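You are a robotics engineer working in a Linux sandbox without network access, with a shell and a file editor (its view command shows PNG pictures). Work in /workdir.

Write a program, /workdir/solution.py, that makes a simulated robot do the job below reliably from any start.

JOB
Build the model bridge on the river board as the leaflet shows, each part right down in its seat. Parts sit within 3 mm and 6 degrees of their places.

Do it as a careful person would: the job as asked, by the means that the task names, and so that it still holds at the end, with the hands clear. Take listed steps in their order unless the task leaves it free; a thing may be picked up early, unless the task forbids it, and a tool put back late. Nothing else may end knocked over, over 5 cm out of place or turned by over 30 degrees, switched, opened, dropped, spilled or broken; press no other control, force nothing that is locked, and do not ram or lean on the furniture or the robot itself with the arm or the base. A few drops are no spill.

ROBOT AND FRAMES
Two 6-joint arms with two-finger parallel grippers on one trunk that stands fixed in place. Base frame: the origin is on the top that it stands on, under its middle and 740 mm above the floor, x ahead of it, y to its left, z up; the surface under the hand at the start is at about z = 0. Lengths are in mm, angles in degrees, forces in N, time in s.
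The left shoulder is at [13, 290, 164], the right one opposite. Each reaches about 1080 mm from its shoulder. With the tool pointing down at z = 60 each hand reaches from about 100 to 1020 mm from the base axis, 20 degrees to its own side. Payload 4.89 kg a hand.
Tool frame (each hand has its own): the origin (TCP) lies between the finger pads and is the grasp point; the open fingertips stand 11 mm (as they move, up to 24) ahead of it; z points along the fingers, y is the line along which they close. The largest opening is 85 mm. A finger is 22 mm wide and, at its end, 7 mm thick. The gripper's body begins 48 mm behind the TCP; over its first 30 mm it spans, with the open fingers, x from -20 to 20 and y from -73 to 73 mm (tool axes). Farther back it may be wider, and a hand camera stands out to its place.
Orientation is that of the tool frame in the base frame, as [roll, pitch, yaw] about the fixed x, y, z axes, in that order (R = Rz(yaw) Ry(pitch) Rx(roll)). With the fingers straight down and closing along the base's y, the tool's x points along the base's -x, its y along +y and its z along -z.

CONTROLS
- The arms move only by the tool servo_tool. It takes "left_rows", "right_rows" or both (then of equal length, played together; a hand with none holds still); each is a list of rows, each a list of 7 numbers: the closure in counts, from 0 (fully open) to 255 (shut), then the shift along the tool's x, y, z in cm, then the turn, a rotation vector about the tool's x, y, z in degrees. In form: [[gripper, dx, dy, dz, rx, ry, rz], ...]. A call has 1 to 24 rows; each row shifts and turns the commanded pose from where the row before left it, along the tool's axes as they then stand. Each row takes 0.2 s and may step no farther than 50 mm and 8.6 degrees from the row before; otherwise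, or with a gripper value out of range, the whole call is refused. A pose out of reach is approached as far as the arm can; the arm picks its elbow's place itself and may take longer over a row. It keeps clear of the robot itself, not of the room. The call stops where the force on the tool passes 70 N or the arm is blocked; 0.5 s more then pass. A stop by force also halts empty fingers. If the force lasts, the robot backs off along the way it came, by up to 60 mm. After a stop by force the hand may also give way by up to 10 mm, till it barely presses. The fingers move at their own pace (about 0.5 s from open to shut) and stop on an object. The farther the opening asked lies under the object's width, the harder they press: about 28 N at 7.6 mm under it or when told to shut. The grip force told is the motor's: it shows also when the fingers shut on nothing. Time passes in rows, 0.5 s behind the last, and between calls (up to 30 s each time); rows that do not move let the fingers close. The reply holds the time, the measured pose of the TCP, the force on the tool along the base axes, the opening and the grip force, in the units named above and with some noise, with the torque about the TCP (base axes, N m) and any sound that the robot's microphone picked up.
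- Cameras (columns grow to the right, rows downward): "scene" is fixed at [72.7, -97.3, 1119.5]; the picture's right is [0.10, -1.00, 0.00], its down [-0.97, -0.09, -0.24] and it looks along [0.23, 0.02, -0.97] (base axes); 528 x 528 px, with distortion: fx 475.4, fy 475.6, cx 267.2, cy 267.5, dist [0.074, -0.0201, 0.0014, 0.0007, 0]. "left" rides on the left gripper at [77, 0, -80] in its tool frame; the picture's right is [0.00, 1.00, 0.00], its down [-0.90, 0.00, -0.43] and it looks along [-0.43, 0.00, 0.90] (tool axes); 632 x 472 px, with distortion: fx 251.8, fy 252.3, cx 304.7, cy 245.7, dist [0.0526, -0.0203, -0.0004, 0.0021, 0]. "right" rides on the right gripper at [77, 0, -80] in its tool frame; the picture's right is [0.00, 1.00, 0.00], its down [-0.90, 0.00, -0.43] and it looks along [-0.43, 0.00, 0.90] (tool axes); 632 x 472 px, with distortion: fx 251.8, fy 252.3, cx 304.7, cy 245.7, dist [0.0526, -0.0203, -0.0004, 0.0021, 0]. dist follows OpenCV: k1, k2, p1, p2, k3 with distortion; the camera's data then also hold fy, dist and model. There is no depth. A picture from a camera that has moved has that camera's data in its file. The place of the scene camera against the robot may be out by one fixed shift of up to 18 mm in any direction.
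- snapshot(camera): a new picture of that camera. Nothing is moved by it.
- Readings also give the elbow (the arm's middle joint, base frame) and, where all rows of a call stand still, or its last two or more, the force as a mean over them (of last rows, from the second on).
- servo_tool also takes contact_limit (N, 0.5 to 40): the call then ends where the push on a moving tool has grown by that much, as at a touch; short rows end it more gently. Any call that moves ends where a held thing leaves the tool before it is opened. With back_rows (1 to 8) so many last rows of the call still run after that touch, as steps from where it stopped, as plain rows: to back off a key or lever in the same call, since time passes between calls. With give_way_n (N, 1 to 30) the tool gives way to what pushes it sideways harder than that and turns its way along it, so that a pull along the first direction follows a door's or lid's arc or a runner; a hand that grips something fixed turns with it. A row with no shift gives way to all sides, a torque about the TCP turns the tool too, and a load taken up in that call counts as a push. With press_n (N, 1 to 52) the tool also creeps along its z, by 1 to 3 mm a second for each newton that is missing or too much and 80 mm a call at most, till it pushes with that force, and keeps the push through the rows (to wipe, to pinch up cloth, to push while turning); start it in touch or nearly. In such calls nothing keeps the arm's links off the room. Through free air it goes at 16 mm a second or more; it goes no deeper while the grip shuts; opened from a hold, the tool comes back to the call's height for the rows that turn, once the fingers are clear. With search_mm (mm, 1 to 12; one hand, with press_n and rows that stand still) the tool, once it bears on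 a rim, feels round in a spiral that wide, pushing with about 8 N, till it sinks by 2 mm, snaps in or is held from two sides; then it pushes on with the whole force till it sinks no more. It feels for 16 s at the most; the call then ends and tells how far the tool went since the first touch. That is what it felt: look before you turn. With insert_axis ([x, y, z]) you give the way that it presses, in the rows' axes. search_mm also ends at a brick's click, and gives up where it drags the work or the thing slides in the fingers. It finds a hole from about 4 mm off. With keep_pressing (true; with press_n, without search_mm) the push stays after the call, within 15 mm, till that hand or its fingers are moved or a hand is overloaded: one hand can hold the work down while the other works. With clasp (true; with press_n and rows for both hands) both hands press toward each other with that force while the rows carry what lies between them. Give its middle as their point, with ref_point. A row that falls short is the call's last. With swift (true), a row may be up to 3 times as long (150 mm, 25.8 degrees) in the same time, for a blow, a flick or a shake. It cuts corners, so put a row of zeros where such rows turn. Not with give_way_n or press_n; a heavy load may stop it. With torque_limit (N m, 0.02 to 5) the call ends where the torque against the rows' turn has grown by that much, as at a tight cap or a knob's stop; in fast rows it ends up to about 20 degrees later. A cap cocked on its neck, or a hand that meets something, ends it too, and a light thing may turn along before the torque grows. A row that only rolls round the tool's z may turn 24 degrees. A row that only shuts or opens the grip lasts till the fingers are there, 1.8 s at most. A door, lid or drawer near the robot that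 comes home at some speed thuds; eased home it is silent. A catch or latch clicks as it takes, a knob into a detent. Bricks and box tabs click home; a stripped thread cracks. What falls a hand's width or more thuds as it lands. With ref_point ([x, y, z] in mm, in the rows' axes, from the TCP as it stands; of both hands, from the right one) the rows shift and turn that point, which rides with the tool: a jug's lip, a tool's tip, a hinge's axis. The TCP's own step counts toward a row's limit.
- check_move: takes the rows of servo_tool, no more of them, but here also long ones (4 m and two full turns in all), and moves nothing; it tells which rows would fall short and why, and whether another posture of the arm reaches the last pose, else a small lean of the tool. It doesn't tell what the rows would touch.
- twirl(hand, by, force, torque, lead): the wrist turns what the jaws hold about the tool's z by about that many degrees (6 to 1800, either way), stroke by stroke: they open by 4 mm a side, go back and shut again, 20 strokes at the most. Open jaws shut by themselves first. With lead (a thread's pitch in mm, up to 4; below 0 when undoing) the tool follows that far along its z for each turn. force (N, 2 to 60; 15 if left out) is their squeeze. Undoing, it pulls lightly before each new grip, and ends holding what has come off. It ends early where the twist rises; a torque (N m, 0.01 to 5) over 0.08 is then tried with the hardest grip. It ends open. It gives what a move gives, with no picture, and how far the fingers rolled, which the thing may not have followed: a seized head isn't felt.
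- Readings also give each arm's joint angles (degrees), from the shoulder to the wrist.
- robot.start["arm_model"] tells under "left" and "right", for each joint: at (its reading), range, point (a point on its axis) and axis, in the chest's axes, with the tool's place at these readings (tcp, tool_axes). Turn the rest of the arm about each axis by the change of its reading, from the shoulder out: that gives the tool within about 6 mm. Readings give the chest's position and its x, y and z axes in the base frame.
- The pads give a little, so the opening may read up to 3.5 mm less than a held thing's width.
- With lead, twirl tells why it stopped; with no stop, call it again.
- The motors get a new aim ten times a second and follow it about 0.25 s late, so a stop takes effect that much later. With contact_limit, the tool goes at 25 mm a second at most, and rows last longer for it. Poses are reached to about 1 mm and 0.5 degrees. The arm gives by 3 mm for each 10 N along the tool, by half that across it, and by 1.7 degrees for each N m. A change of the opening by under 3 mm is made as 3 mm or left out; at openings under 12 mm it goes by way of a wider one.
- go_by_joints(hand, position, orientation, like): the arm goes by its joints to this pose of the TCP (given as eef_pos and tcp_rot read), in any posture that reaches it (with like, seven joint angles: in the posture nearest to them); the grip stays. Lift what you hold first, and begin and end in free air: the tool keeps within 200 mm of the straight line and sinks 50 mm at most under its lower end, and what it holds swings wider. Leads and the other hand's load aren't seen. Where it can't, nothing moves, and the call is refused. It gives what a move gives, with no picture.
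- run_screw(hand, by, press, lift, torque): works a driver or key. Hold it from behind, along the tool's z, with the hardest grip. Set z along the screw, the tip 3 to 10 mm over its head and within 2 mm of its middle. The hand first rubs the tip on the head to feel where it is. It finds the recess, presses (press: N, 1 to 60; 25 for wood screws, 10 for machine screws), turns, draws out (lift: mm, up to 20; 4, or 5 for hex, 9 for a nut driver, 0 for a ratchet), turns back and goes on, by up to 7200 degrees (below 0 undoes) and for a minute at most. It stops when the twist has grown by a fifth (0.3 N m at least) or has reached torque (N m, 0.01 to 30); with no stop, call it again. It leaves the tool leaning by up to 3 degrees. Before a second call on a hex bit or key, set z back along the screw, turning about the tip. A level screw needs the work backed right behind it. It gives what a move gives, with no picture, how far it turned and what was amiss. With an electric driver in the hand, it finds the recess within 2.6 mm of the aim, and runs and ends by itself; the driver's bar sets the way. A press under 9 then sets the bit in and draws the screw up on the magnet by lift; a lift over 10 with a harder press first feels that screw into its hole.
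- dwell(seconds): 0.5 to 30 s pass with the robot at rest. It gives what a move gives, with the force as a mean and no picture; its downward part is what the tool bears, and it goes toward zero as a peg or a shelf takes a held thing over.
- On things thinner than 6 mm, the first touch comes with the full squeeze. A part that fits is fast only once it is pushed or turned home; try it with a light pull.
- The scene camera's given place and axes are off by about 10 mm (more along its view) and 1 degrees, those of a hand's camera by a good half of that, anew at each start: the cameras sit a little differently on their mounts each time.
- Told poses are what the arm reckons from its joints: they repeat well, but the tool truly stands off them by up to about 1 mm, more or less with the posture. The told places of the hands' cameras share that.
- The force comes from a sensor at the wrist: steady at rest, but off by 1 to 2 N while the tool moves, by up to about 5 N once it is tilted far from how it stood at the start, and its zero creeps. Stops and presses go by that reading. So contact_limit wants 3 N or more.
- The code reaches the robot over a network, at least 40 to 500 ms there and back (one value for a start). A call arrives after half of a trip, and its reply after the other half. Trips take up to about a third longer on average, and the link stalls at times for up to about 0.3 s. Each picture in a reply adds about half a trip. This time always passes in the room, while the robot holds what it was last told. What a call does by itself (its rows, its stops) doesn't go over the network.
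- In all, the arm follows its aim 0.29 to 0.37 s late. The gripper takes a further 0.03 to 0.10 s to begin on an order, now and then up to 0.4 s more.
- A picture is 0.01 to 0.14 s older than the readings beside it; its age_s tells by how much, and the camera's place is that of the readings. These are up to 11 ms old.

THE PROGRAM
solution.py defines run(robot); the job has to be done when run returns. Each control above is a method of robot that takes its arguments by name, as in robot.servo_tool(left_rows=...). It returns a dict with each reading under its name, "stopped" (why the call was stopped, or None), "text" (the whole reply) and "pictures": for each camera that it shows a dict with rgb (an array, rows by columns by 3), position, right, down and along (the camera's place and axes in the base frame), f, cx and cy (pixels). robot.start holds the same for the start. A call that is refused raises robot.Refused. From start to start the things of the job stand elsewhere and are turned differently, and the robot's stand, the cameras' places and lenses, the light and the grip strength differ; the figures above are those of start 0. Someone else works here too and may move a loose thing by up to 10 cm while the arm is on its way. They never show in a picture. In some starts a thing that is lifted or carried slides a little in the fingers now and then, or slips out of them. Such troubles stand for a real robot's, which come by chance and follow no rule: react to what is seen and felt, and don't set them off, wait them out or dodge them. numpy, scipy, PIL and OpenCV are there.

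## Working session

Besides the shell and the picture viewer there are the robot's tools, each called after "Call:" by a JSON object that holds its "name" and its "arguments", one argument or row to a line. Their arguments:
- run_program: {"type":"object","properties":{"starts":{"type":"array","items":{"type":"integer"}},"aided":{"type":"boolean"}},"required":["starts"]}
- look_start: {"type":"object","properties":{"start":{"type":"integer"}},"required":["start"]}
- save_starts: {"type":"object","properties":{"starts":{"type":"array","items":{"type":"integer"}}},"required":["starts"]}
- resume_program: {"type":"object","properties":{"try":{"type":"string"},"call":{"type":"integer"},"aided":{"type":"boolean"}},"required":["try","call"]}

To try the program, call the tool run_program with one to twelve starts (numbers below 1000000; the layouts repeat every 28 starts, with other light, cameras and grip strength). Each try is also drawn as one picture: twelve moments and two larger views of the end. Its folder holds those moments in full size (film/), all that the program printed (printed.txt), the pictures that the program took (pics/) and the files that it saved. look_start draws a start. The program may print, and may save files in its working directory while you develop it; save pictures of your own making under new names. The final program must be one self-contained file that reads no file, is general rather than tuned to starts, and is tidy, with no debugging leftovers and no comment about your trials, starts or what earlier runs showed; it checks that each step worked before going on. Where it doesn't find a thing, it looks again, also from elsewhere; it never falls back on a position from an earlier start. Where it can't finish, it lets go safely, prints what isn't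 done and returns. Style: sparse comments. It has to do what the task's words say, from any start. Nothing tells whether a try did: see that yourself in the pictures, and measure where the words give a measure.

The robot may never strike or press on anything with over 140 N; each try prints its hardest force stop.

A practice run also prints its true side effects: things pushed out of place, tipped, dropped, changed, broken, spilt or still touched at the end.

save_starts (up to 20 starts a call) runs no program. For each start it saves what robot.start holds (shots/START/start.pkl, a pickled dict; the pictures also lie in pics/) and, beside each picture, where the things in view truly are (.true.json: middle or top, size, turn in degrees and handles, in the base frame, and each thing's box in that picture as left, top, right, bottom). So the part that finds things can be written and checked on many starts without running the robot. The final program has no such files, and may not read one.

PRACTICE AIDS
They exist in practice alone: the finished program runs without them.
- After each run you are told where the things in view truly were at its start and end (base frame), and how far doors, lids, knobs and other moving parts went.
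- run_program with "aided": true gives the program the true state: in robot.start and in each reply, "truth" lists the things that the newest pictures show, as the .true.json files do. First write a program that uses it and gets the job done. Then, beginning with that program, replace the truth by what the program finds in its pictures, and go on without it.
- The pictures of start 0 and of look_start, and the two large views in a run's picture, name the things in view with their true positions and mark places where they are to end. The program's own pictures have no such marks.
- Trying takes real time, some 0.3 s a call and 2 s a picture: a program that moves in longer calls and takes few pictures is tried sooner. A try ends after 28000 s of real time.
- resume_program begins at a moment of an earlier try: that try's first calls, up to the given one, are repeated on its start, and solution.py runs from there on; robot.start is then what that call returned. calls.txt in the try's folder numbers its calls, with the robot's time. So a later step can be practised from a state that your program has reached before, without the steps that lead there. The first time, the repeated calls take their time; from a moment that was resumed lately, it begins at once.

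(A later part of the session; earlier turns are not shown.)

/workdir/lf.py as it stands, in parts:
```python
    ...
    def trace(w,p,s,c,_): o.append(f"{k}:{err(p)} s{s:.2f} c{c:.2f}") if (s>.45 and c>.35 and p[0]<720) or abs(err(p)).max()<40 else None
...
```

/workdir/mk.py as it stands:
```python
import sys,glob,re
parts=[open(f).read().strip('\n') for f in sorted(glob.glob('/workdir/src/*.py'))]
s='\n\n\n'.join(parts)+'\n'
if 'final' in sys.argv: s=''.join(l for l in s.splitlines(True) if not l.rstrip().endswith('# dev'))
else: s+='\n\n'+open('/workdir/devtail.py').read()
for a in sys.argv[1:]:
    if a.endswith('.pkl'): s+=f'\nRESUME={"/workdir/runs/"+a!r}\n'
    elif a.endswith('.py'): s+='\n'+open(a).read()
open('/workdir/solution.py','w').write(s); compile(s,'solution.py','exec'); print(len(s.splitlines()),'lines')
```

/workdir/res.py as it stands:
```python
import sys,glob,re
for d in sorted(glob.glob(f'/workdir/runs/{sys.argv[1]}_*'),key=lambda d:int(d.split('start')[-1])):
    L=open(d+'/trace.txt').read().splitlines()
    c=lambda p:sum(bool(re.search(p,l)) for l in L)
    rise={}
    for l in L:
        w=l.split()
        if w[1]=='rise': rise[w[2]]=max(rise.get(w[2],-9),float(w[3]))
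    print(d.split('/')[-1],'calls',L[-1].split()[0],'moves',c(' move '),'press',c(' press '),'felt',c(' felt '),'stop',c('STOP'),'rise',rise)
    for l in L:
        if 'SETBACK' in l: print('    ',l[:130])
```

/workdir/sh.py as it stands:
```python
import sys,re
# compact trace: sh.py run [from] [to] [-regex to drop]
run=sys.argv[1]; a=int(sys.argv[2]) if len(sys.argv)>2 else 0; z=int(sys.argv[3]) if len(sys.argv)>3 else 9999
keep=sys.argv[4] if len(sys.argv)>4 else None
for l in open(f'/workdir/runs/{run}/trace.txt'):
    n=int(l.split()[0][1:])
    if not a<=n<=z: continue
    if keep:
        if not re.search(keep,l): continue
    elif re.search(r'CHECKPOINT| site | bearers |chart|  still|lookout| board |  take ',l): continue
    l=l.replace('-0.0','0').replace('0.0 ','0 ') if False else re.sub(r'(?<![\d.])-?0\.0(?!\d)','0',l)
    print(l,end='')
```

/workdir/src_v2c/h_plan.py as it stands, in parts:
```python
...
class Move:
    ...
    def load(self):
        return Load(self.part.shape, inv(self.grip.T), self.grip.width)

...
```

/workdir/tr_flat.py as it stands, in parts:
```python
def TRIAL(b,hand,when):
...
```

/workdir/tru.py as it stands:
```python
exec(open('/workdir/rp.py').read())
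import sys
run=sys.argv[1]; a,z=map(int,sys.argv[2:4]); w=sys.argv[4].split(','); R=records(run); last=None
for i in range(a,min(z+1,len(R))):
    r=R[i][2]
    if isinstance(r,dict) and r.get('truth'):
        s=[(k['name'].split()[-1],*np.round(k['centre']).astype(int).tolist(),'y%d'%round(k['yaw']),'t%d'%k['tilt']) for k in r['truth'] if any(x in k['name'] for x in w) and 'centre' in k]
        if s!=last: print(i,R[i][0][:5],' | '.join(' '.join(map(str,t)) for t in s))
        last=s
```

```bash
cd /workdir && export OMP_NUM_THREADS=1 OPENBLAS_NUM_THREADS=1 && python sh.py 039_start7 0 9999 'move truss|onward|SETBACK|examined truss|took|laid|SEATED truss|dragged' | cut -c1-150 | head -18; python tru.py 039_start7 0 60 "truss" | head -12; diff -r src src_v2g | head -120
```

```text
#0 move truss left 7.17 [335.2 -25.3 45.8] 181.31 15.00 None to [366.7 284.0 4.3] False
#10  dragged [337.1 16.2 44.5] [2.9 -2.2 3.2]
#12  dragged [339.0 58.7 44.1] [2.0 -1.4 2.4]
#14  dragged [341.3 99.9 43.7] [0.6 -2.4 5.4]
#16  dragged [342.7 142.6 43.4] [2.4 -1.8 3.5]
#18  dragged [344.6 184.6 43.5] [1.6 -2.2 3.8]
#20  dragged [345.2 227.1 41.0] [0.7 -0.1 1.0]
#25 SEATED truss 155 0.59 [0.2 0.4 1.8 -0.2 -0.8 0.5] 0.61 [0.4 0.5 5.0 -0.6 -1.5 0.5] 380.70
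#28 SEATED truss 160 0.63 [0.7 -0.3 2.2 0.2 -0.9 0.1] 0.65 [0.5 -0.8 5.3 -0.1 -1.5 0.1] 384.50
#41 examined truss [331.4 278.9 61.2] 4 0.73 0.91 4.00 [374.3 274.1 3.4 69.3 -68.9 -69.0]
#41 move truss left 1.06 [338.0 318.9 16.3] 90.37 0.13 85 to [330.0 150.0 220.0] False
#53 took False 72.00 [0 0.6 0.9 0.1 -0.1 0] [-0.2 -0.2 0.4]
#56 onward right 10.42 [330.9 150.4 248.5 43.8 -11.7 -28.3] [40.0 0 68.1 0 180.0 0] [-45.0 12.9 36.0 90.0 0 0]
#62 took False 6.10 [0.3 -0.6 0.2 -0.1 0 -0.2] [-0.2 -2.0 -0.8]
#83 SEATED truss 141 0.88 [-0.1 0.3 -0.5 0.2 0.1 0] 0.88 [-0.1 0.3 -0.5 0.2 0.1 0] 482.90
#90 took False 10.10 [0.1 0.2 -0.9 -0.3 -0.1 0] [-0.7 -0.3 -0.1]
#110 took False 10.10 [-0.5 0.3 0.7 -0.1 0 -0.2] [-0.3 -0.4 -0.1]
#130 took False 10.10 [0.2 0.9 0.6 0.1 0 0.1] [-0.7 -0.5 1.0]
0 start truss 328 33 18 y-89 t66 | truss 282 -13 89 y-91 t0 | holder 399 79 13 y-88 t0
3 servo truss 328 33 18 y-89 t66 | truss 282 -13 89 y-91 t0
5 servo truss 328 33 18 y-89 t66 | truss 282 -13 89 y-91 t0 | holder 399 79 13 y-88 t0
8 servo truss 328 33 18 y-89 t68 | truss 282 -13 89 y-91 t0 | holder 400 79 13 y-89 t0
10 servo truss 329 71 18 y-88 t68 | truss 282 -13 89 y-91 t0 | holder 401 79 13 y-88 t0
12 servo truss 331 110 18 y-89 t68 | truss 282 -13 89 y-91 t0 | holder 404 80 13 y-89 t0
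14 servo truss 334 150 17 y-91 t68 | truss 282 -13 89 y-91 t0 | holder 406 80 13 y-91 t0
15 servo truss 334 151 17 y-91 t68 | truss 282 -13 89 y-91 t0 | holder 406 80 13 y-91 t0
16 servo truss 337 192 16 y-92 t68 | truss 282 -13 89 y-91 t0 | holder 407 81 13 y-91 t0
18 servo truss 338 234 16 y-92 t68 | truss 282 -13 89 y-91 t0 | holder 407 81 13 y-92 t0
20 servo truss 338 274 3 y-90 t90 | truss 282 -13 89 y-91 t0 | holder 407 81 13 y-92 t0
52 servo truss 339 274 3 y-90 t90 | truss 282 -13 89 y-91 t0 | holder 407 81 13 y-92 t0
diff -r src/h_plan.py src_v2g/h_plan.py
236,269d235
<     def drag_ends(self, part, around):
<         """Poses that a part can slide to, at most brushing other things, and be taken from; the nearest and roomiest first."""
<         shape, others, spots = part.shape, [solid for solid in around if solid is not TABLE], self.spots([self.room.clutter])
<         core, ends = 0.75 * shape.cloud + 0.25 * shape.middle, []
<         for span, angle in itertools.product(range(50, 251, 40), range(0, 360, 10)):
<             T = shifted(part.T, apply(pose(yaw=heading(self.room.site.T) + angle), [span, 0, 0]))
<             if np.linalg.norm((spots - apply(T, shape.middle))[:, :2], axis=1).min(initial=99) < 30:
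<                 ends.append(Move(span / 100 + tightness(clearance(shape.laid(T, 0.0), shape.cloud, others), 40), None, part, None, T))
<         for end in ranked(ends, lambda end: 0 if clearance(between(part.T, end.target, 8), core, others) > -2 else np.inf):
<             if self.take_cost(Part(Thing(shape, shape.laid(end.target, 0.0))), around) < np.inf:
<                 yield end.target
< 
<     def drag(self, part):
<         """For a part that no grip has room for: the fingertips press on it and draw it out into the open."""
<         shape, around, holds = part.shape, self.room.obstacles(part), []
<         length = shape.size.max() * part.T[:3, shape.size.argmax()]
<         for eye in part.middle + np.outer((0.35, 0, -0.35), length) + 200 * UP:
<             top, yaw = eye - UP * shape.hull.moved(part.T).meet(eye, -UP[None])[0], np.degrees(np.arctan2(length[1], length[0]))
<             holds += [Grip(inv(part.T) @ tool(*top, yaw + turn, tilt) @ pose(z=-fingertip(0)), 0, 0)
<                       for turn, tilt in itertools.product((0, 90, 180, 270), (0, 15, -15))]
< 
<         def surcharge(move):
<             way = np.array(between(move.pick(), move.target @ move.grip.T, 10))
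<             room = clearance(np.r_[way, backed(way, -10)], hand_cloud(10), [solid for solid in around if solid is not TABLE])
<             return tightness(min(room, descent_room(move.pick(), 10, around)), 10) + stance_costs(move.hand, way, around).max()
< 
<         for target in itertools.islice(self.drag_ends(part, around), 8):
<             # A part is best drawn by its leading end.
<             ahead = unit((inv(part.T) @ target)[:3, 3]) / 20
<             moves = [Move(cost - ahead @ (grip.T[:3, 3] - shape.middle), hand, part, grip, target)
<                      for hand, fitting, costs in self.takes(part, holds, around) for grip, cost in zip(fitting, costs)]
<             if move := next(ranked(moves, surcharge), None):
<                 return move
< 
296c262
<                                (shift(part, own) for part in near), (self.drag(part) for part in own if lean(part.T) > 20))
---
>                                (shift(part, own) for part in near))
diff -r src/i_job.py src_v2g/i_job.py
82,97d81
<     def drag(self, move):
<         """Draws a part along under the fingertips; where it ends up has to be looked for."""
<         arms, hand, part, step = self.arms, move.hand, move.part, (move.target - move.part.T)[:3, 3]
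<         arms.set_fingers(hand, 10)
<         if not arms.travel(hand, backed(move.pick(), HOVER), then=[move.pick(), shifted(move.pick(), step)]):
<             raise Setback(f"the {hand} hand found no way to the {part.shape.name}")
<         self.room.remove(part)
<         self.lost[part.shape], self.shaken = part.middle + step, True
<         arms.line(hand, raised(move.pick(), 15))
<         arms.line(hand, raised(move.pick(), -8), step=3, contact_limit=3.5)
<         for _ in range(legs := int(np.linalg.norm(step) / 50) + 1):
<             arms.press_home(hand, 5)
<             arms.press(hand, 5, between(arms.aim[hand], shifted(arms.aim[hand], step / legs), 3), 1)
<             trace(" dragged", arms.measured(hand)[:3, 3], arms.force(hand))  # dev
<         self.let_go(hand, 10)
< 
273,275c257
<         if not move.grip.width:
<             self.drag(move)
<         elif self.reach(move):
---
>         if self.reach(move):
```

```bash
cd /workdir && export OMP_NUM_THREADS=1 OPENBLAS_NUM_THREADS=1 && cp -r src src_v2h && python mk.py && tail -3 solution.py && grep -c "DROP\|def TRIAL" solution.py; grep -n "^RESUME" solution.py
```

```text
2391 lines
    if not hasattr(b.room.clutter,'tinted'): b.room.clutter.tinted=np.zeros(b.room.clutter.voxels.shape[:2],bool)
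    return b
Rec.checkpoint=checkpoint; Rec.resume=resume
0
2369:RESUME=None; TRIAL=None
```

Call:
{"name": "run_program", "arguments": {
  "starts": [100,101,102,103,104,105,106,107,108,109,110,111]
}}

```text
start 100: the program ran to its end; ended at 567 s after 272 calls; force stops 0; side effects: none; picture: runs/040_start100/film.png
truly, at the start (base frame, mm): river board middle [243.0, 106.0, 10.0], turned -88.0 degrees; bridge pier middle [368.0, 221.0, 23.0], turned -154.0 degrees; road ramp middle [100.0, -147.0, 24.0], turned -130.0 degrees; bridge pier middle [129.0, 276.0, 23.0], turned -161.0 degrees; road deck middle [370.0, 495.0, 7.0], turned 2.0 degrees; bridge truss middle [357.0, -18.0, 48.0], turned -104.0 degrees; bridge truss middle [399.0, -29.0, 48.0], turned -104.0 degrees; cross beam middle [134.0, 59.0, 10.0], turned -36.0 degrees; cross beam middle [335.0, -271.0, 10.0], turned 89.0 degrees; leaflet middle [552.0, 150.0, 133.0], turned -90.0 degrees; truss holder middle [378.0, -23.0, 13.0], turned -104.0 degrees
truly, at the end (base frame, mm): river board middle [243.0, 106.0, 10.0], turned -89.0 degrees; bridge pier middle [241.0, 194.0, 37.0], turned -89.0 degrees; road ramp middle [239.0, 265.0, 38.0], turned -88.0 degrees; bridge pier middle [246.0, 18.0, 37.0], turned -89.0 degrees; road ramp middle [247.0, -53.0, 38.0], turned 91.0 degrees; road deck middle [243.0, 106.0, 55.0], turned -88.0 degrees; bridge truss middle [221.0, 106.0, 89.0], turned -89.0 degrees; bridge truss middle [265.0, 107.0, 89.0], turned -88.0 degrees; cross beam middle [243.0, 149.0, 122.0], turned -89.0 degrees; cross beam middle [244.0, 65.0, 122.0], turned 92.0 degrees; cross beam middle [244.0, 107.0, 122.0], turned -89.0 degrees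; truss holder middle [378.0, -23.0, 13.0], turned -104.0 degrees; leaflet middle [552.0, 150.0, 133.0], turned -90.0 degrees
The bridge is built.

start 101: the simulator could not run this start; take another

start 102: the program ran to its end; ended at 552 s after 294 calls; force stops 0; side effects: none; picture: runs/040_start102/film.png
truly, at the start (base frame, mm): river board middle [294.0, 33.0, 10.0], turned -89.0 degrees; bridge pier middle [400.0, 486.0, 23.0], turned -2.0 degrees; road ramp middle [138.0, 45.0, 24.0], turned -79.0 degrees; bridge pier middle [447.0, 351.0, 23.0], turned 133.0 degrees; road ramp middle [140.0, -171.0, 24.0], turned 79.0 degrees; road deck middle [269.0, 353.0, 7.0], turned -1.0 degrees; bridge truss middle [417.0, 2.0, 48.0], turned -92.0 degrees; bridge truss middle [461.0, 0.0, 48.0], turned -92.0 degrees; cross beam middle [449.0, 177.0, 10.0], turned -157.0 degrees; cross beam middle [226.0, -306.0, 10.0], turned -167.0 degrees; cross beam middle [404.0, -256.0, 10.0], turned 163.0 degrees; leaflet middle [597.0, 17.0, 133.0], turned -91.0 degrees; truss holder middle [439.0, 1.0, 13.0], turned -92.0 degrees
truly, at the end (base frame, mm): river board middle [294.0, 34.0, 10.0], turned -89.0 degrees; bridge pier middle [293.0, 121.0, 37.0], turned -89.0 degrees; road ramp middle [293.0, 193.0, 38.0], turned -89.0 degrees; bridge pier middle [295.0, -55.0, 37.0], turned 91.0 degrees; road ramp middle [296.0, -126.0, 38.0], turned 91.0 degrees; road deck middle [295.0, 33.0, 55.0], turned -89.0 degrees; bridge truss middle [273.0, 33.0, 89.0], turned -89.0 degrees; bridge truss middle [317.0, 33.0, 89.0], turned -89.0 degrees; cross beam middle [295.0, 75.0, 122.0], turned -89.0 degrees; cross beam middle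 [295.0, 33.0, 122.0], turned -89.0 degrees; cross beam middle [296.0, -9.0, 122.0], turned 91.0 degrees; truss holder middle [439.0, 1.0, 13.0], turned -92.0 degrees; leaflet middle [597.0, 17.0, 133.0], turned -91.0 degrees
the ramp is no longer where it was
The bridge is built.

start 103: the program ran to its end; ended at 684 s after 306 calls; force stops 0; side effects: none; picture: runs/040_start103/film.png
truly, at the start (base frame, mm): river board middle [268.0, 54.0, 10.0], turned -97.0 degrees; bridge pier middle [410.0, 189.0, 23.0], turned -97.0 degrees; road ramp middle [525.0, -234.0, 24.0], turned -27.0 degrees; bridge pier middle [221.0, 333.0, 23.0], turned 89.0 degrees; road ramp middle [287.0, -423.0, 24.0], turned 180.0 degrees; road deck middle [224.0, 449.0, 7.0], turned 178.0 degrees; bridge truss middle [395.0, 18.0, 48.0], turned -89.0 degrees; bridge truss middle [439.0, 19.0, 48.0], turned -89.0 degrees; cross beam middle [310.0, -256.0, 10.0], turned -137.0 degrees; cross beam middle [410.0, -191.0, 10.0], turned -41.0 degrees; cross beam middle [402.0, -307.0, 10.0], turned 32.0 degrees; leaflet middle [596.0, 83.0, 133.0], turned -89.0 degrees; truss holder middle [417.0, 18.0, 13.0], turned -89.0 degrees
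truly, at the end (base frame, mm): river board middle [269.0, 55.0, 10.0], turned -97.0 degrees; bridge pier middle [279.0, 143.0, 37.0], turned -97.0 degrees; road ramp middle [250.0, -103.0, 38.0], turned 83.0 degrees; bridge pier middle [259.0, -32.0, 37.0], turned 83.0 degrees; road ramp middle [288.0, 214.0, 38.0], turned -97.0 degrees; road deck middle [269.0, 55.0, 55.0], turned -97.0 degrees; bridge truss middle [248.0, 58.0, 89.0], turned -97.0 degrees; bridge truss middle [291.0, 53.0, 89.0], turned -97.0 degrees; cross beam middle [264.0, 14.0, 122.0], turned -97.0 degrees; cross beam middle [275.0, 97.0, 122.0], turned -97.0 degrees; cross beam middle [270.0, 55.0, 122.0], turned 83.0 degrees; truss holder middle [417.0, 18.0, 13.0], turned -89.0 degrees; leaflet middle [596.0, 83.0, 133.0], turned -89.0 degrees
the ramp slipped out of the right hand
The bridge is built.

start 104: the program ran to its end; ended at 595 s after 282 calls; force stops 0; side effects: none; picture: runs/040_start104/film.png
truly, at the start (base frame, mm): river board middle [225.0, 70.0, 10.0], turned -90.0 degrees; road ramp middle [420.0, -260.0, 24.0], turned -121.0 degrees; bridge pier middle [335.0, 329.0, 23.0], turned -41.0 degrees; road deck middle [424.0, 475.0, 7.0], turned 157.0 degrees; bridge truss middle [355.0, 74.0, 48.0], turned -110.0 degrees; bridge truss middle [396.0, 59.0, 48.0], turned -110.0 degrees; cross beam middle [401.0, 201.0, 10.0], turned 9.0 degrees; cross beam middle [87.0, -195.0, 10.0], turned -63.0 degrees; cross beam middle [374.0, -80.0, 10.0], turned 94.0 degrees; leaflet middle [546.0, 121.0, 133.0], turned -89.0 degrees; truss holder middle [375.0, 66.0, 13.0], turned -110.0 degrees
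truly, at the end (base frame, mm): river board middle [226.0, 72.0, 10.0], turned -90.0 degrees; bridge pier middle [226.0, -16.0, 37.0], turned -90.0 degrees; road ramp middle [225.0, -88.0, 38.0], turned 90.0 degrees; bridge pier middle [227.0, 160.0, 37.0], turned -90.0 degrees; road ramp middle [228.0, 231.0, 38.0], turned -90.0 degrees; road deck middle [226.0, 71.0, 55.0], turned 89.0 degrees; bridge truss middle [249.0, 71.0, 89.0], turned -91.0 degrees; bridge truss middle [205.0, 71.0, 89.0], turned -91.0 degrees; cross beam middle [227.0, 113.0, 122.0], turned 89.0 degrees; cross beam middle [227.0, 71.0, 122.0], turned -91.0 degrees; cross beam middle [226.0, 29.0, 122.0], turned 89.0 degrees; truss holder middle [375.0, 66.0, 13.0], turned -110.0 degrees; leaflet middle [546.0, 121.0, 133.0], turned -89.0 degrees
the pier is no longer where it was
The bridge is built.

start 105: the program ran to its end; ended at 641 s after 282 calls; force stops 0; side effects: none; picture: runs/040_start105/film.png
truly, at the start (base frame, mm): river board middle [139.0, -3.0, 10.0], turned 93.0 degrees; bridge pier middle [194.0, 359.0, 23.0], turned -34.0 degrees; road ramp middle [309.0, -269.0, 24.0], turned -123.0 degrees; bridge pier middle [280.0, 235.0, 23.0], turned 146.0 degrees; road ramp middle [493.0, -326.0, 24.0], turned 59.0 degrees; road deck middle [425.0, 375.0, 7.0], turned 128.0 degrees; bridge truss middle [351.0, -14.0, 48.0], turned -104.0 degrees; bridge truss middle [394.0, -25.0, 48.0], turned -104.0 degrees; cross beam middle [322.0, 127.0, 10.0], turned -65.0 degrees; cross beam middle [317.0, -153.0, 10.0], turned 171.0 degrees; cross beam middle [444.0, -422.0, 10.0], turned 76.0 degrees; leaflet middle [576.0, 1.0, 133.0], turned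 -92.0 degrees; truss holder middle [373.0, -19.0, 13.0], turned -104.0 degrees
truly, at the end (base frame, mm): river board middle [139.0, -4.0, 10.0], turned 93.0 degrees; bridge pier middle [144.0, -91.0, 37.0], turned -87.0 degrees; road ramp middle [130.0, 156.0, 38.0], turned -87.0 degrees; bridge pier middle [134.0, 84.0, 37.0], turned 93.0 degrees; road ramp middle [148.0, -163.0, 38.0], turned 93.0 degrees; road deck middle [139.0, -4.0, 55.0], turned 93.0 degrees; bridge truss middle [117.0, -5.0, 89.0], turned -87.0 degrees; bridge truss middle [161.0, -3.0, 89.0], turned -87.0 degrees; cross beam middle [136.0, 38.0, 122.0], turned -87.0 degrees; cross beam middle [139.0, -4.0, 122.0], turned 93.0 degrees; cross beam middle [141.0, -46.0, 122.0], turned 93.0 degrees; truss holder middle [373.0, -19.0, 13.0], turned -104.0 degrees; antler piece middle [315.0, 549.0, 56.0], turned -90.0 degrees; slotted holder middle [315.0, 625.0, 13.0], turned -90.0 degrees
the right hand found no way to the truss
The bridge is built.

start 106: the program ran to its end; ended at 520 s after 278 calls; force stops 0; side effects: none; picture: runs/040_start106/film.png
truly, at the start (base frame, mm): river board middle [216.0, 43.0, 10.0], turned -92.0 degrees; bridge pier middle [178.0, 355.0, 23.0], turned 85.0 degrees; road ramp middle [369.0, -176.0, 24.0], turned -18.0 degrees; bridge pier middle [443.0, 312.0, 23.0], turned -100.0 degrees; road ramp middle [197.0, -380.0, 24.0], turned 16.0 degrees; road deck middle [320.0, 468.0, 7.0], turned 22.0 degrees; bridge truss middle [346.0, 113.0, 48.0], turned -119.0 degrees; bridge truss middle [384.0, 91.0, 48.0], turned -119.0 degrees; cross beam middle [464.0, -304.0, 10.0], turned -177.0 degrees; cross beam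 middle [409.0, -32.0, 10.0], turned -162.0 degrees; cross beam middle [387.0, -252.0, 10.0], turned 66.0 degrees; leaflet middle [560.0, 63.0, 133.0], turned -91.0 degrees; truss holder middle [365.0, 102.0, 13.0], turned -119.0 degrees
truly, at the end (base frame, mm): river board middle [217.0, 43.0, 10.0], turned -92.0 degrees; bridge pier middle [214.0, -45.0, 37.0], turned 88.0 degrees; road ramp middle [211.0, -117.0, 38.0], turned 88.0 degrees; bridge pier middle [221.0, 130.0, 37.0], turned -92.0 degrees; road ramp middle [223.0, 202.0, 38.0], turned -92.0 degrees; road deck middle [217.0, 42.0, 55.0], turned 88.0 degrees; bridge truss middle [196.0, 43.0, 89.0], turned -92.0 degrees; bridge truss middle [240.0, 41.0, 89.0], turned -92.0 degrees; cross beam middle [218.0, 42.0, 122.0], turned -92.0 degrees; cross beam middle [219.0, 84.0, 122.0], turned -93.0 degrees; cross beam middle [216.0, 0.0, 122.0], turned 87.0 degrees; truss holder middle [365.0, 102.0, 13.0], turned -119.0 degrees; leaflet middle [560.0, 63.0, 133.0], turned -91.0 degrees
The bridge is built.

start 107: the program ran to its end; ended at 557 s after 286 calls; force stops 0; side effects: none; picture: runs/040_start107/film.png
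truly, at the start (base frame, mm): river board middle [198.0, 103.0, 10.0], turned -91.0 degrees; bridge pier middle [279.0, 374.0, 23.0], turned 59.0 degrees; road ramp middle [373.0, -309.0, 24.0], turned -114.0 degrees; bridge pier middle [374.0, 379.0, 23.0], turned 57.0 degrees; road deck middle [377.0, 472.0, 7.0], turned -3.0 degrees; bridge truss middle [332.0, 175.0, 48.0], turned -92.0 degrees; bridge truss middle [376.0, 173.0, 48.0], turned -92.0 degrees; cross beam middle [306.0, -59.0, 10.0], turned 160.0 degrees; cross beam middle [470.0, -211.0, 10.0], turned 119.0 degrees; cross beam middle [276.0, -221.0, 10.0], turned -101.0 degrees; leaflet middle [552.0, 76.0, 133.0], turned -87.0 degrees; truss holder middle [354.0, 174.0, 13.0], turned -92.0 degrees
truly, at the end (base frame, mm): river board middle [198.0, 104.0, 10.0], turned -91.0 degrees; bridge pier middle [200.0, 193.0, 37.0], turned 89.0 degrees; road ramp middle [201.0, 264.0, 38.0], turned -91.0 degrees; bridge pier middle [197.0, 16.0, 37.0], turned 89.0 degrees; road ramp middle [196.0, -55.0, 38.0], turned 89.0 degrees; road deck middle [199.0, 104.0, 55.0], turned -91.0 degrees; bridge truss middle [177.0, 104.0, 89.0], turned -91.0 degrees; bridge truss middle [221.0, 103.0, 89.0], turned -91.0 degrees; cross beam middle [200.0, 145.0, 122.0], turned 89.0 degrees; cross beam middle [199.0, 104.0, 122.0], turned 89.0 degrees; cross beam middle [199.0, 62.0, 122.0], turned -91.0 degrees; truss holder middle [354.0, 174.0, 13.0], turned -92.0 degrees; leaflet middle [552.0, 76.0, 133.0], turned -87.0 degrees
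The bridge is built.

start 108: the program ran to its end; ended at 725 s after 323 calls; force stops 0; side effects: none; picture: runs/040_start108/film.png
truly, at the start (base frame, mm): river board middle [275.0, 20.0, 10.0], turned -90.0 degrees; bridge pier middle [476.0, 396.0, 23.0], turned -12.0 degrees; road ramp middle [207.0, -300.0, 24.0], turned -177.0 degrees; bridge pier middle [325.0, 316.0, 23.0], turned 5.0 degrees; road ramp middle [235.0, -411.0, 24.0], turned 25.0 degrees; road deck middle [238.0, 411.0, 7.0], turned 10.0 degrees; bridge truss middle [402.0, -63.0, 48.0], turned -107.0 degrees; bridge truss middle [444.0, -76.0, 48.0], turned -107.0 degrees; cross beam middle [139.0, 22.0, 10.0], turned -70.0 degrees; cross beam middle [502.0, -320.0, 10.0], turned 11.0 degrees; cross beam middle [434.0, -222.0, 10.0], turned 83.0 degrees; leaflet middle [602.0, 41.0, 133.0], turned -92.0 degrees; truss holder middle [423.0, -70.0, 13.0], turned -107.0 degrees
truly, at the end (base frame, mm): river board middle [275.0, 21.0, 10.0], turned -90.0 degrees; bridge pier middle [275.0, -67.0, 37.0], turned -90.0 degrees; road ramp middle [276.0, 181.0, 38.0], turned -90.0 degrees; bridge pier middle [276.0, 109.0, 37.0], turned 90.0 degrees; road ramp middle [275.0, -139.0, 38.0], turned 90.0 degrees; road deck middle [276.0, 21.0, 55.0], turned 90.0 degrees; bridge truss middle [255.0, 21.0, 89.0], turned -90.0 degrees; bridge truss middle [299.0, 21.0, 89.0], turned -90.0 degrees; cross beam middle [277.0, 63.0, 122.0], turned -90.0 degrees; cross beam middle [277.0, 21.0, 122.0], turned 90.0 degrees; cross beam middle [277.0, -21.0, 122.0], turned 90.0 degrees; truss holder middle [423.0, -70.0, 13.0], turned -107.0 degrees; leaflet middle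 [602.0, 41.0, 133.0], turned -92.0 degrees
the deck slipped out of the right hand
The bridge is built.

start 109: the simulator could not run this start; take another

start 110: the program ran to its end; ended at 742 s after 371 calls; force stops 0; side effects: none; picture: runs/040_start110/film.png
truly, at the start (base frame, mm): river board middle [245.0, -381.0, 10.0], turned -89.0 degrees; bridge pier middle [462.0, -161.0, 23.0], turned 3.0 degrees; road ramp middle [127.0, -758.0, 24.0], turned 122.0 degrees; bridge pier middle [347.0, -167.0, 23.0], turned -58.0 degrees; road ramp middle [251.0, -852.0, 24.0], turned -86.0 degrees; road deck middle [344.0, -9.0, 7.0], turned 144.0 degrees; bridge truss middle [367.0, -452.0, 48.0], turned -81.0 degrees; bridge truss middle [411.0, -446.0, 48.0], turned -81.0 degrees; cross beam middle [402.0, -207.0, 10.0], turned 176.0 degrees; cross beam middle [338.0, -697.0, 10.0], turned 120.0 degrees; cross beam middle [416.0, -645.0, 10.0], turned 5.0 degrees; antler piece middle [315.0, 149.0, 56.0], turned -90.0 degrees; truss holder middle [389.0, -449.0, 13.0], turned -81.0 degrees; moose muzzle middle [315.0, 187.0, 38.0], turned -90.0 degrees; leaflet middle [608.0, -383.0, 133.0], turned -91.0 degrees; fir sapling middle [315.0, 225.0, 44.0], turned -90.0 degrees
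truly, at the end (base frame, mm): river board middle [245.0, -380.0, 10.0], turned -90.0 degrees; bridge pier middle [245.0, -468.0, 37.0], turned 90.0 degrees; road ramp middle [244.0, -220.0, 38.0], turned -90.0 degrees; bridge pier middle [245.0, -292.0, 37.0], turned -90.0 degrees; road ramp middle [246.0, -540.0, 38.0], turned 90.0 degrees; road deck middle [245.0, -381.0, 55.0], turned 90.0 degrees; bridge truss middle [267.0, -381.0, 89.0], turned -90.0 degrees; bridge truss middle [223.0, -381.0, 89.0], turned -90.0 degrees; cross beam middle [245.0, -381.0, 122.0], turned 90.0 degrees; cross beam middle [245.0, -339.0, 122.0], turned -90.0 degrees; cross beam middle [245.0, -423.0, 122.0], turned -90.0 degrees; truss holder middle [389.0, -449.0, 13.0], turned -82.0 degrees; leaflet middle [604.0, 490.0, 133.0], turned -90.0 degrees; narrow slotted holder middle [425.0, 530.0, 13.0], turned -90.0 degrees; leaflet middle [608.0, -383.0, 133.0], turned -91.0 degrees; oval plinth middle [280.0, 490.0, 11.0], turned -90.0 degrees
a beam does not seem to be in its seat
The bridge is built.

start 111: the program ran to its end; ended at 836 s after 379 calls; force stops 0; side effects: none; picture: runs/040_start111/film.png
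truly, at the start (base frame, mm): river board middle [295.0, 31.0, 10.0], turned -90.0 degrees; bridge pier middle [427.0, 177.0, 23.0], turned 36.0 degrees; road ramp middle [186.0, -326.0, 24.0], turned -58.0 degrees; bridge pier middle [364.0, 306.0, 23.0], turned 143.0 degrees; road ramp middle [339.0, -471.0, 24.0], turned -10.0 degrees; road deck middle [296.0, 409.0, 7.0], turned -170.0 degrees; bridge truss middle [410.0, 34.0, 48.0], turned -90.0 degrees; bridge truss middle [454.0, 34.0, 48.0], turned -90.0 degrees; cross beam middle [107.0, 23.0, 10.0], turned -113.0 degrees; cross beam middle [421.0, -121.0, 10.0], turned -112.0 degrees; cross beam middle [483.0, -241.0, 10.0], turned 20.0 degrees; leaflet middle [600.0, 34.0, 133.0], turned -88.0 degrees; truss holder middle [432.0, 34.0, 13.0], turned -90.0 degrees
truly, at the end (base frame, mm): river board middle [295.0, 32.0, 10.0], turned -91.0 degrees; bridge pier middle [293.0, -56.0, 37.0], turned 89.0 degrees; road ramp middle [293.0, -128.0, 38.0], turned 90.0 degrees; bridge pier middle [296.0, 120.0, 37.0], turned 89.0 degrees; road ramp middle [296.0, 192.0, 38.0], turned -91.0 degrees; road deck middle [295.0, 32.0, 55.0], turned -91.0 degrees; bridge truss middle [317.0, 31.0, 89.0], turned -91.0 degrees; bridge truss middle [273.0, 32.0, 89.0], turned -91.0 degrees; cross beam middle [296.0, 74.0, 122.0], turned -91.0 degrees; cross beam middle [295.0, 32.0, 122.0], turned -91.0 degrees; cross beam middle [294.0, -10.0, 122.0], turned 89.0 degrees; truss holder middle [432.0, 34.0, 13.0], turned -90.0 degrees; leaflet middle [600.0, 34.0, 133.0], turned -88.0 degrees
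the pier slipped out of the left hand
the left hand found no way to the ramp
the left hand found no way to the ramp
The bridge is built.
```

```bash
cd /workdir && export OMP_NUM_THREADS=1 OPENBLAS_NUM_THREADS=1 && python res.py 040 2>/dev/null | cut -c1-170; echo; grep -n -B7 -A5 "found no way" runs/040_start105/trace.txt | cut -c1-170; echo; grep -B5 -A4 "found no way" runs/040_start111/trace.txt | grep -v CHECKP | cut -c1-170
```

```text
040_start100 calls #271 moves 10 press 10 felt 0 stop 0 rise {'pier': 0.44, 'deck': 0.4, 'truss': 0.52, 'beam': 1.26, 'ramp': 1.82}
040_start101 calls #43 moves 1 press 0 felt 0 stop 0 rise {}
040_start102 calls #293 moves 12 press 10 felt 0 stop 0 rise {'pier': 0.74, 'deck': 0.37, 'truss': 0.02, 'beam': 2.59, 'ramp': 2.22}
     #245 SETBACK the ramp is no longer where it was 463.70 [298.0 587.1 24.0]
040_start103 calls #305 moves 11 press 10 felt 0 stop 1 rise {'pier': 1.29, 'deck': 0.27, 'truss': -0.09, 'beam': 1.38, 'ramp': 1.76}
     #228 SETBACK the ramp slipped out of the right hand 517.50 [459.6 -206.2 56.2]
040_start104 calls #281 moves 11 press 10 felt 0 stop 0 rise {'pier': 1.16, 'deck': 0.26, 'truss': 0.09, 'beam': 1.65, 'ramp': 1.69}
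     #37 SETBACK the pier is no longer where it was 63.60 [336.0 328.8 23.7]
040_start105 calls #281 moves 11 press 10 felt 0 stop 0 rise {'pier': 1.67, 'deck': 0.4, 'truss': 1.1, 'beam': 0.96, 'ramp': 2.3}
     #112 SETBACK the right hand found no way to the truss 237.40 None
040_start106 calls #277 moves 10 press 10 felt 1 stop 0 rise {'pier': 0.67, 'deck': 0.3, 'truss': 2.21, 'beam': 1.72, 'ramp': 2.82}
040_start107 calls #285 moves 12 press 10 felt 0 stop 0 rise {'pier': 0.9, 'deck': 0.26, 'truss': 1.71, 'beam': 1.7, 'ramp': 3.41}
040_start108 calls #322 moves 15 press 10 felt 1 stop 1 rise {'pier': 1.32, 'deck': 0.28, 'truss': 0.07, 'beam': 1.39, 'ramp': 2.67}
     #96 SETBACK the deck slipped out of the right hand 212.50 [283.1 411.2 32.6]
040_start109 calls #43 moves 1 press 0 felt 0 stop 0 rise {}
040_start110 calls #370 moves 14 press 10 felt 0 stop 0 rise {'pier': 1.09, 'deck': 0.11, 'truss': 1.04, 'beam': 1.1, 'ramp': 2.56}
     #254 SETBACK unseated beam
040_start111 calls #378 moves 17 press 10 felt 1 stop 1 rise {'pier': 0.73, 'deck': 0.18, 'truss': 0.08, 'beam': 2.49, 'ramp': 1.74}
     #72 SETBACK the pier slipped out of the left hand 151.00 [294.5 -2.8 120.9]
     #317 SETBACK the left hand found no way to the ramp 709.10 None
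     #328 SETBACK the left hand found no way to the ramp 719.00 None

72-#108  press [-0.7 -0.2 -1.3 0.1 -0.0 -0.0] [1.1 1.6 6.5] False
73-#111  site 511 0.78 [-1.0 0.1 -0.8 0.3 0.1 0.1]
74-#111 SEATED deck 348 0.86 [-0.2 -0.1 0.2 -0.2 0.1 -0.1] 0.86 [-0.2 -0.1 0.2 -0.2 0.1 -0.1] 232.80
75-#111   rise deck 0.40 -0.10
76-#111 CHECKPOINT
77-#111   chart truss right 3.21 True True 37
78-#111 move truss right 3.21 [393.1 -24.7 81.5] 76.13 0.40 26 to [161.7 -2.7 53.3] True
79:#112 SETBACK the right hand found no way to the truss 237.40 None
80-#112 CHECKPOINT
81-#112   chart truss left 3.27 True True 35
82-#112 move truss left 3.27 [393.1 -24.7 81.5] 76.13 0.40 26 to [161.7 -2.7 53.3] True
83-#118 confirm rack 0.71 0.79 0.93 493 [0.8 -0.5 -1.2 0.0 -0.2 -0.1]
84-#118  slot 0.76 283 [0.2 -0.5 -0.3 -0.4 -0.1 0.0]

#305 SEATED ramp 173 0.78 [0.2 -0.1 0.1 0.3 -0.8 -0.0] 0.77 [0.4 -0.0 -0.2 0.4 -1.1 0.0] 697.50
#305   rise ramp 0.93 -0.78
#305   chart ramp left 23.32 True True 12
#305 move ramp left 23.32 [189.4 -329.8 36.7] 301.65 39.89 54 to [295.9 -126.7 15.0] True
#317 SETBACK the left hand found no way to the ramp 709.10 None
#317   chart ramp left 24.82 True True 11
#317 move ramp left 24.82 [189.4 -329.8 36.7] 121.65 39.89 54 to [295.9 -126.7 15.0] True
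#328 SETBACK the left hand found no way to the ramp 719.00 None
#328   take ramp right 12.17 [0.4 -0.6 -0.7] [0.0 0.0 1.0]
#328   chart ramp right 19.58 True True 39
#328 move ramp right 19.58 [166.1 -291.7 25.4] 301.72 44.89 64 to [120.0 -160.0 0.0] False
```

```bash
cd /workdir && export OMP_NUM_THREADS=1 OPENBLAS_NUM_THREADS=1 && for s in 101 109; do ls runs/040_start$s | tr '\n' ' '; echo; tail -7 runs/040_start$s/trace.txt | cut -c1-170; tail -4 runs/040_start$s/calls.txt 2>/dev/null | cut -c1-250; cat runs/040_start$s/printed.txt 2>/dev/null | tail -5; done; cat calls.py; python calls.py 040_start101 38 50 | cut -c1-220;  python calls.py 040_start109 38 50 | cut -c1-220; free -m; df -h /workdir | tail -1
```

```text
ck_0.pkl ck_36.pkl pics printed.txt rec.pkl solution.py trace.txt 
#36 leaflet [653.7 -570.9] 0.09 0.27 0.00
#36 found beam [543.8 -282.7] 159.67 0.76 0.96 1.00
#36 CHECKPOINT
#36   chart pier left 1.43 True True 39
#36 move pier left 1.43 [411.9 268.9 36.0] 146.71 0.06 44 to [210.3 117.7 14.0] True
#40 confirm pier 0.70 0.93 1.00 177 [-0.4 -1.9 0.7 -0.1 -0.0 0.5]
#43 took False 24.00 [0.5 0.1 0.0 0.1 -0.0 -0.0] [0.2 0.0 0.9]
ck_0.pkl ck_33.pkl pics printed.txt rec.pkl solution.py trace.txt 
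#33 leaflet [846.5 641.1] 0.21 0.31 0.00
#33 found deck [288.3 488.8] 4.67 0.72 0.61 1.00
#33 CHECKPOINT
#33   chart pier left 1.78 True True 38
#33 move pier left 1.78 [60.0 180.9 36.8] 225.84 10.06 44 to [275.9 101.6 14.0] True
#40 confirm pier 0.65 0.93 1.00 151 [-0.1 -0.1 1.0 -0.6 -0.3 -0.4]
#43 took False 23.90 [-0.5 0.2 -0.3 0.1 0.0 -0.1] [0.0 0.2 0.7]
import pickle,sys
R=[]
with open(f'/workdir/runs/{sys.argv[1]}/rec.pkl','rb') as f:
    while True:
        try: R.append(pickle.load(f))
        except EOFError: break
for i in range(int(sys.argv[2]),min(len(R),int(sys.argv[3])+1)):
    r=R[i]
    if r[0]=='servo_tool' and isinstance(r[2],dict):
        h='right' if 'right_rows' in r[1] else 'left'
        print(i,h[0],len(r[1][h+'_rows']),'g%d'%r[1][h+'_rows'][0][0],{k:v for k,v in r[1].items() if 'rows' not in k and k!='insert_axis'} or '',r[2]['t'],r[2][h+'_eef_pos'],r[2][h+'_tcp_rot'],r[2][h+'_wrist_force'],r[2][h+'_finger_gap'],(r[2]['stopped'] or '')[:20], [l for l in r[2]['text'].split('\n') if 'sound' in l.lower() or 'heard' in l.lower()] or '')
    else: print(i,r[0],r[1].get('camera',''))
38 check_move 
39 l 15 g123  62.7 [411.1, 269.0, 96.1] [179.9, -0.2, -33.3] [0.2, -0.1, 0.8] 44.4  
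40 snapshot left
41 l 1 g123  64.3 [412.8, 267.9, 89.1] [179.9, -0.2, -32.8] [-0.4, 0.7, 0.5] 44.4  
42 l 11 g123 {'contact_limit': 8} 68.3 [412.9, 268.0, 36.7] [179.9, -0.2, -32.8] [0.2, -0.1, 0.3] 44.4  
43 l 2 g255  69.8 [413.0, 268.0, 36.8] [179.9, -0.2, -32.8] [0.0, 0.1, 0.9] 24.0  
44 l 3 g255  94.3 [412.8, 267.9, 60.7] [179.9, -0.2, -32.8] [-0.3, 0.2, -0.8] 24.0  
38 l 24 g123  68.0 [73.0, 189.8, 140.2] [179.8, -9.8, 53.6] [0.1, 0.4, 0.2] 44.4  
39 l 6 g123  70.1 [59.9, 181.8, 96.9] [179.9, -9.9, 45.8] [0.0, 0.0, 0.5] 44.4  
40 snapshot left
41 l 1 g123  72.0 [60.3, 180.8, 90.3] [-179.8, -10.6, 45.3] [0.2, 0.4, 0.5] 44.4  
42 l 11 g123 {'contact_limit': 8} 75.5 [60.2, 181.1, 37.6] [-179.9, -10.6, 45.3] [-0.1, 0.2, 0.6] 44.4  
43 l 2 g255  77.4 [60.2, 181.1, 37.7] [-179.9, -10.6, 45.3] [-0.2, 0.0, 0.8] 23.9  
44 l 3 g255  100.9 [60.3, 181.1, 61.6] [-179.9, -10.6, 45.3] [-0.4, 0.2, -0.2] 23.9  
               total        used        free      shared  buff/cache   available
Mem:            3984         413        2844          13         961        3571
Swap:              0           0           0
/dev/vda        252G   17G   65G  21% /
```

```bash
cd /workdir && export OMP_NUM_THREADS=1 OPENBLAS_NUM_THREADS=1 && python - <<'E'
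import pickle,glob,os,time
def rec(d):
    R=[]
    with open(d+'/rec.pkl','rb') as f:
        while True:
            try: R.append(pickle.load(f))
            except Exception: return R
for s in (101,109):
    R=rec(f'runs/040_start{s}'); print(len(R),R[-1][1]); print(R[-1][2]['text'][:700]); print()
for d in sorted(glob.glob('runs/040_*')):
    R=rec(d); t=[(i,r[2]['t']) for i,r in enumerate(R) if isinstance(r[2],dict) and 't' in r[2]]
    big=[(i,round(b-a)) for (_,a),(i,b) in zip(t,t[1:]) if b-a>14]
    n=int(next(l for l in open(d+'/trace.txt') if ' took ' in l).split()[0][1:])
    print(d[-3:],'first lift',n+1,round(R[n+1][2]['t']-R[n][2]['t'],1),big[:8],time.strftime('%H:%M:%S',time.gmtime(os.path.getmtime(d+'/ck_0.pkl'))),time.strftime('%H:%M:%S',time.gmtime(os.path.getmtime(d+'/rec.pkl'))))
E
```

```text
45 {'left_rows': [[255, 0.002098222624465507, 0.0003447987807533082, -0.7999971741047709, 0.0, 0.0, 0.0], [255, 0.0020982226244626646, 0.0003447987807589925, -0.7999971741047709, 0.0, 0.0, 0.0], [255, 0.002098222624465507, 0.0003447987807589925, -0.7999971741047709, 0.0, 0.0, 0.0]]}
t: 94.3
left_eef_pos: [412.8, 267.9, 60.7]
left_tcp_rot: [179.9, -0.2, -32.8]
left_wrist_force: [-0.3, 0.2, -0.8]
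left_moment: [-0.01, -0.05, -0.02]
left_finger_gap: 24.0
left_grip_force: 24.0
left_joint angles: [2.8, -1.1, 0.0, 138.1, 137.0, 89.8, 149.9]
left_elbow: [50.9, 412.9, 588.9]
right_eef_pos: [390.0, -260.6, 325.2]
right_tcp_rot: [179.7, -0.2, 120.0]
right_wrist_force: [-0.1, 0.6, 0.3]
right_moment: [-0.1, -0.01, 0.0]
right_finger_gap: 85.2
right_grip_force: 0.1
right_joint angles: [4.1, -20.9, 0.0, 110.1, 89.3, 89.7, 64.1]
right_elbow: [-92.0, -424.1, 561.0]
left joints allow a turn about the tool's z of: [320.0, -20.0]
chest position: [0.0, 0.0, 164.0]
chest axes: [[1.0, 0.0, 0.0

45 {'left_rows': [[255, 0.1477898442227911, -0.0030257255616191973, -0.7862245270464594, 0.0, 0.0, 0.0], [255, 0.1477898442227911, -0.0030257255616191973, -0.7862245270464595, 0.0, 0.0, 0.0], [255, 0.1477898442227911, -0.003025725561617776, -0.7862245270464595, 0.0, 0.0, 0.0]]}
t: 100.9
left_eef_pos: [60.3, 181.1, 61.6]
left_tcp_rot: [-179.9, -10.6, 45.3]
left_wrist_force: [-0.4, 0.2, -0.2]
left_moment: [-0.05, -0.03, -0.01]
left_finger_gap: 23.9
left_grip_force: 23.8
left_joint angles: [67.0, -22.8, 0.0, 152.2, 125.2, 99.7, -67.3]
left_elbow: [-11.0, 569.1, 556.2]
right_eef_pos: [453.1, -489.6, 381.2]
right_tcp_rot: [-179.9, -0.1, 170.0]
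right_wrist_force: [-0.9, 0.2, -0.3]
right_moment: [-0.03, -0.11, 0.0]
right_finger_gap: 85.1
right_grip_force: 0.0
right_joint angles: [-29.6, -15.3, 0.0, 98.1, 82.8, 90.2, -19.6]
right_elbow: [-34.0, -358.0, 574.0]
left joints allow a turn about the tool's z of: [100.0, -240.0]
chest position: [-0.0, -0.1, 164.1]
chest axes: [[1

100 first lift 40 1.6 [] 13:14:15 13:41:14
101 first lift 44 24.5 [(44, 24)] 13:13:46 13:20:00
102 first lift 44 1.4 [] 13:13:22 13:40:38
103 first lift 44 2.4 [] 13:13:46 13:42:38
104 first lift 47 1.7 [] 13:13:22 13:40:51
105 first lift 46 2.2 [(113, 17), (115, 14)] 13:14:12 13:42:22
106 first lift 40 1.3 [] 13:13:46 13:40:22
107 first lift 41 1.6 [] 13:14:07 13:41:12
108 first lift 48 2.0 [(112, 16)] 13:14:16 13:43:25
109 first lift 44 23.5 [(44, 24)] 13:13:40 13:20:00
110 first lift 46 1.4 [] 13:13:22 13:43:24
111 first lift 48 1.8 [] 13:13:20 13:44:30
```

```bash
cd /workdir && cat replay.py | head -50; (for i in $(seq 1 400); do echo "$(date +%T) $(free -m | awk '/Mem/{print $3,$7}') $(ps -eo rss,cmd --sort=-rss | awk 'NR>1&&NR<5{printf "%d ",$1/1024}')"; sleep 3; done > /tmp/mem.log 2>&1 &) ; echo started
```

```text
exec(open('/workdir/rp.py').read())
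import sys
# offline: rebuild the survey knowledge from a record and draw the clutter map
def survey(run):
    R=records(run); room=Room(Fake(R)); b=type('B',(),{})(); b.room=room; b.arms=room.arms
    ck=min(int(f.split('_')[-1][:-4]) for f in glob.glob(f'/workdir/runs/{run}/ck_*.pkl'))
    for i in range(ck+1):
        if R[i][0]=='snapshot':
            v=viewat(b,i); room.recent.append(v); room.sight_board(v)
    for v in room.recent: room.find_leaflets(v)
    for v in room.recent: room.digest(v,(RACK,DECK,RAMP,BEAM,PIER))
    t=time.time()
    for v in room.recent: room.carve(v)
    print('carve',(time.time()-t)/len(room.recent))
    return room
def cmap(room):
    g=room.clutter.gaps; H=((g<0)*np.arange(1,8)).max(2); im=cv2.applyColorMap((H*45).astype(np.uint8)[::-1,::-1],cv2.COLORMAP_HOT)
    im[(~room.clutter.empty[...,0]&~room.clutter.suspect[...,0]&(H==0))[::-1,::-1]]=(70,40,40)
    im=cv2.resize(im,None,fx=6,fy=6,interpolation=cv2.INTER_NEAREST)
    for s in bodies(room.everything()):
        p=s.points; cv2.polylines(im,[cv2.convexHull(np.c_[(966-p[:,1])/2,(698-p[:,0])/2].astype(np.int32))],True,(0,255,0))
    return im
if __name__=='__main__': mont([cmap(survey(r)) for r in sys.argv[1:]],'v/a.png',2)
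started
```

Call:
{"name": "run_program", "arguments": {
  "starts": [101,109]
}}

```text
start 101: the program ran to its end; ended at 688 s after 394 calls; force stops 0; side effects: none; picture: runs/041_start101/film.png
truly, at the start (base frame, mm): river board middle [228.0, 31.0, 10.0], turned -79.0 degrees; bridge pier middle [362.0, 167.0, 23.0], turned -4.0 degrees; road ramp middle [134.0, -271.0, 24.0], turned -19.0 degrees; bridge pier middle [414.0, 268.0, 23.0], turned -123.0 degrees; road ramp middle [218.0, -445.0, 24.0], turned 80.0 degrees; road deck middle [364.0, 437.0, 7.0], turned -19.0 degrees; bridge truss middle [377.0, 31.0, 48.0], turned -89.0 degrees; bridge truss middle [421.0, 32.0, 48.0], turned -89.0 degrees; cross beam middle [375.0, -268.0, 10.0], turned -80.0 degrees; cross beam middle [379.0, -362.0, 10.0], turned 16.0 degrees; cross beam middle [544.0, -284.0, 10.0], turned 159.0 degrees; leaflet middle [601.0, 100.0, 133.0], turned -92.0 degrees; truss holder middle [399.0, 31.0, 13.0], turned -89.0 degrees
truly, at the end (base frame, mm): river board middle [225.0, 28.0, 10.0], turned -80.0 degrees; bridge pier middle [241.0, -58.0, 37.0], turned -80.0 degrees; road ramp middle [197.0, 185.0, 38.0], turned -80.0 degrees; bridge pier middle [210.0, 115.0, 37.0], turned -80.0 degrees; road ramp middle [254.0, -129.0, 38.0], turned 100.0 degrees; road deck middle [225.0, 29.0, 55.0], turned -80.0 degrees; bridge truss middle [247.0, 33.0, 89.0], turned -80.0 degrees; bridge truss middle [204.0, 25.0, 89.0], turned -80.0 degrees; cross beam middle [225.0, 29.0, 122.0], turned -80.0 degrees; cross beam middle [233.0, -12.0, 122.0], turned 100.0 degrees; cross beam middle [218.0, 70.0, 122.0], turned -80.0 degrees; truss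 holder middle [399.0, 31.0, 13.0], turned -89.0 degrees; leaflet middle [601.0, 100.0, 133.0], turned -92.0 degrees
the beam slipped out of the right hand
the ramp has slid too far up between the pads
The bridge is built.

start 109: the program ran to its end; ended at 596 s after 309 calls; force stops 0; side effects: none; picture: runs/041_start109/film.png
truly, at the start (base frame, mm): river board middle [274.0, 13.0, 10.0], turned -91.0 degrees; road ramp middle [174.0, -363.0, 24.0], turned 1.0 degrees; bridge pier middle [220.0, 332.0, 23.0], turned -164.0 degrees; road ramp middle [301.0, -279.0, 24.0], turned -154.0 degrees; road deck middle [289.0, 489.0, 7.0], turned 4.0 degrees; bridge truss middle [398.0, 26.0, 48.0], turned -78.0 degrees; bridge truss middle [441.0, 35.0, 48.0], turned -78.0 degrees; cross beam middle [428.0, 208.0, 10.0], turned 3.0 degrees; cross beam middle [500.0, -205.0, 10.0], turned -12.0 degrees; cross beam middle [452.0, -242.0, 10.0], turned 159.0 degrees; leaflet middle [596.0, 107.0, 133.0], turned -90.0 degrees; truss holder middle [419.0, 30.0, 13.0], turned -78.0 degrees
truly, at the end (base frame, mm): river board middle [274.0, 13.0, 10.0], turned -92.0 degrees; bridge pier middle [276.0, 100.0, 37.0], turned -92.0 degrees; road ramp middle [279.0, 172.0, 38.0], turned -91.0 degrees; bridge pier middle [271.0, -75.0, 37.0], turned -92.0 degrees; road ramp middle [270.0, -147.0, 38.0], turned 89.0 degrees; road deck middle [274.0, 12.0, 55.0], turned 88.0 degrees; bridge truss middle [296.0, 12.0, 89.0], turned -92.0 degrees; bridge truss middle [252.0, 13.0, 89.0], turned -92.0 degrees; cross beam middle [276.0, 54.0, 122.0], turned 88.0 degrees; cross beam middle [274.0, 13.0, 122.0], turned -92.0 degrees; cross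 beam middle [273.0, -29.0, 122.0], turned 88.0 degrees; truss holder middle [419.0, 30.0, 13.0], turned -77.0 degrees; leaflet middle [596.0, 107.0, 133.0], turned -90.0 degrees
the deck slipped out of the left hand
The bridge is built.
```

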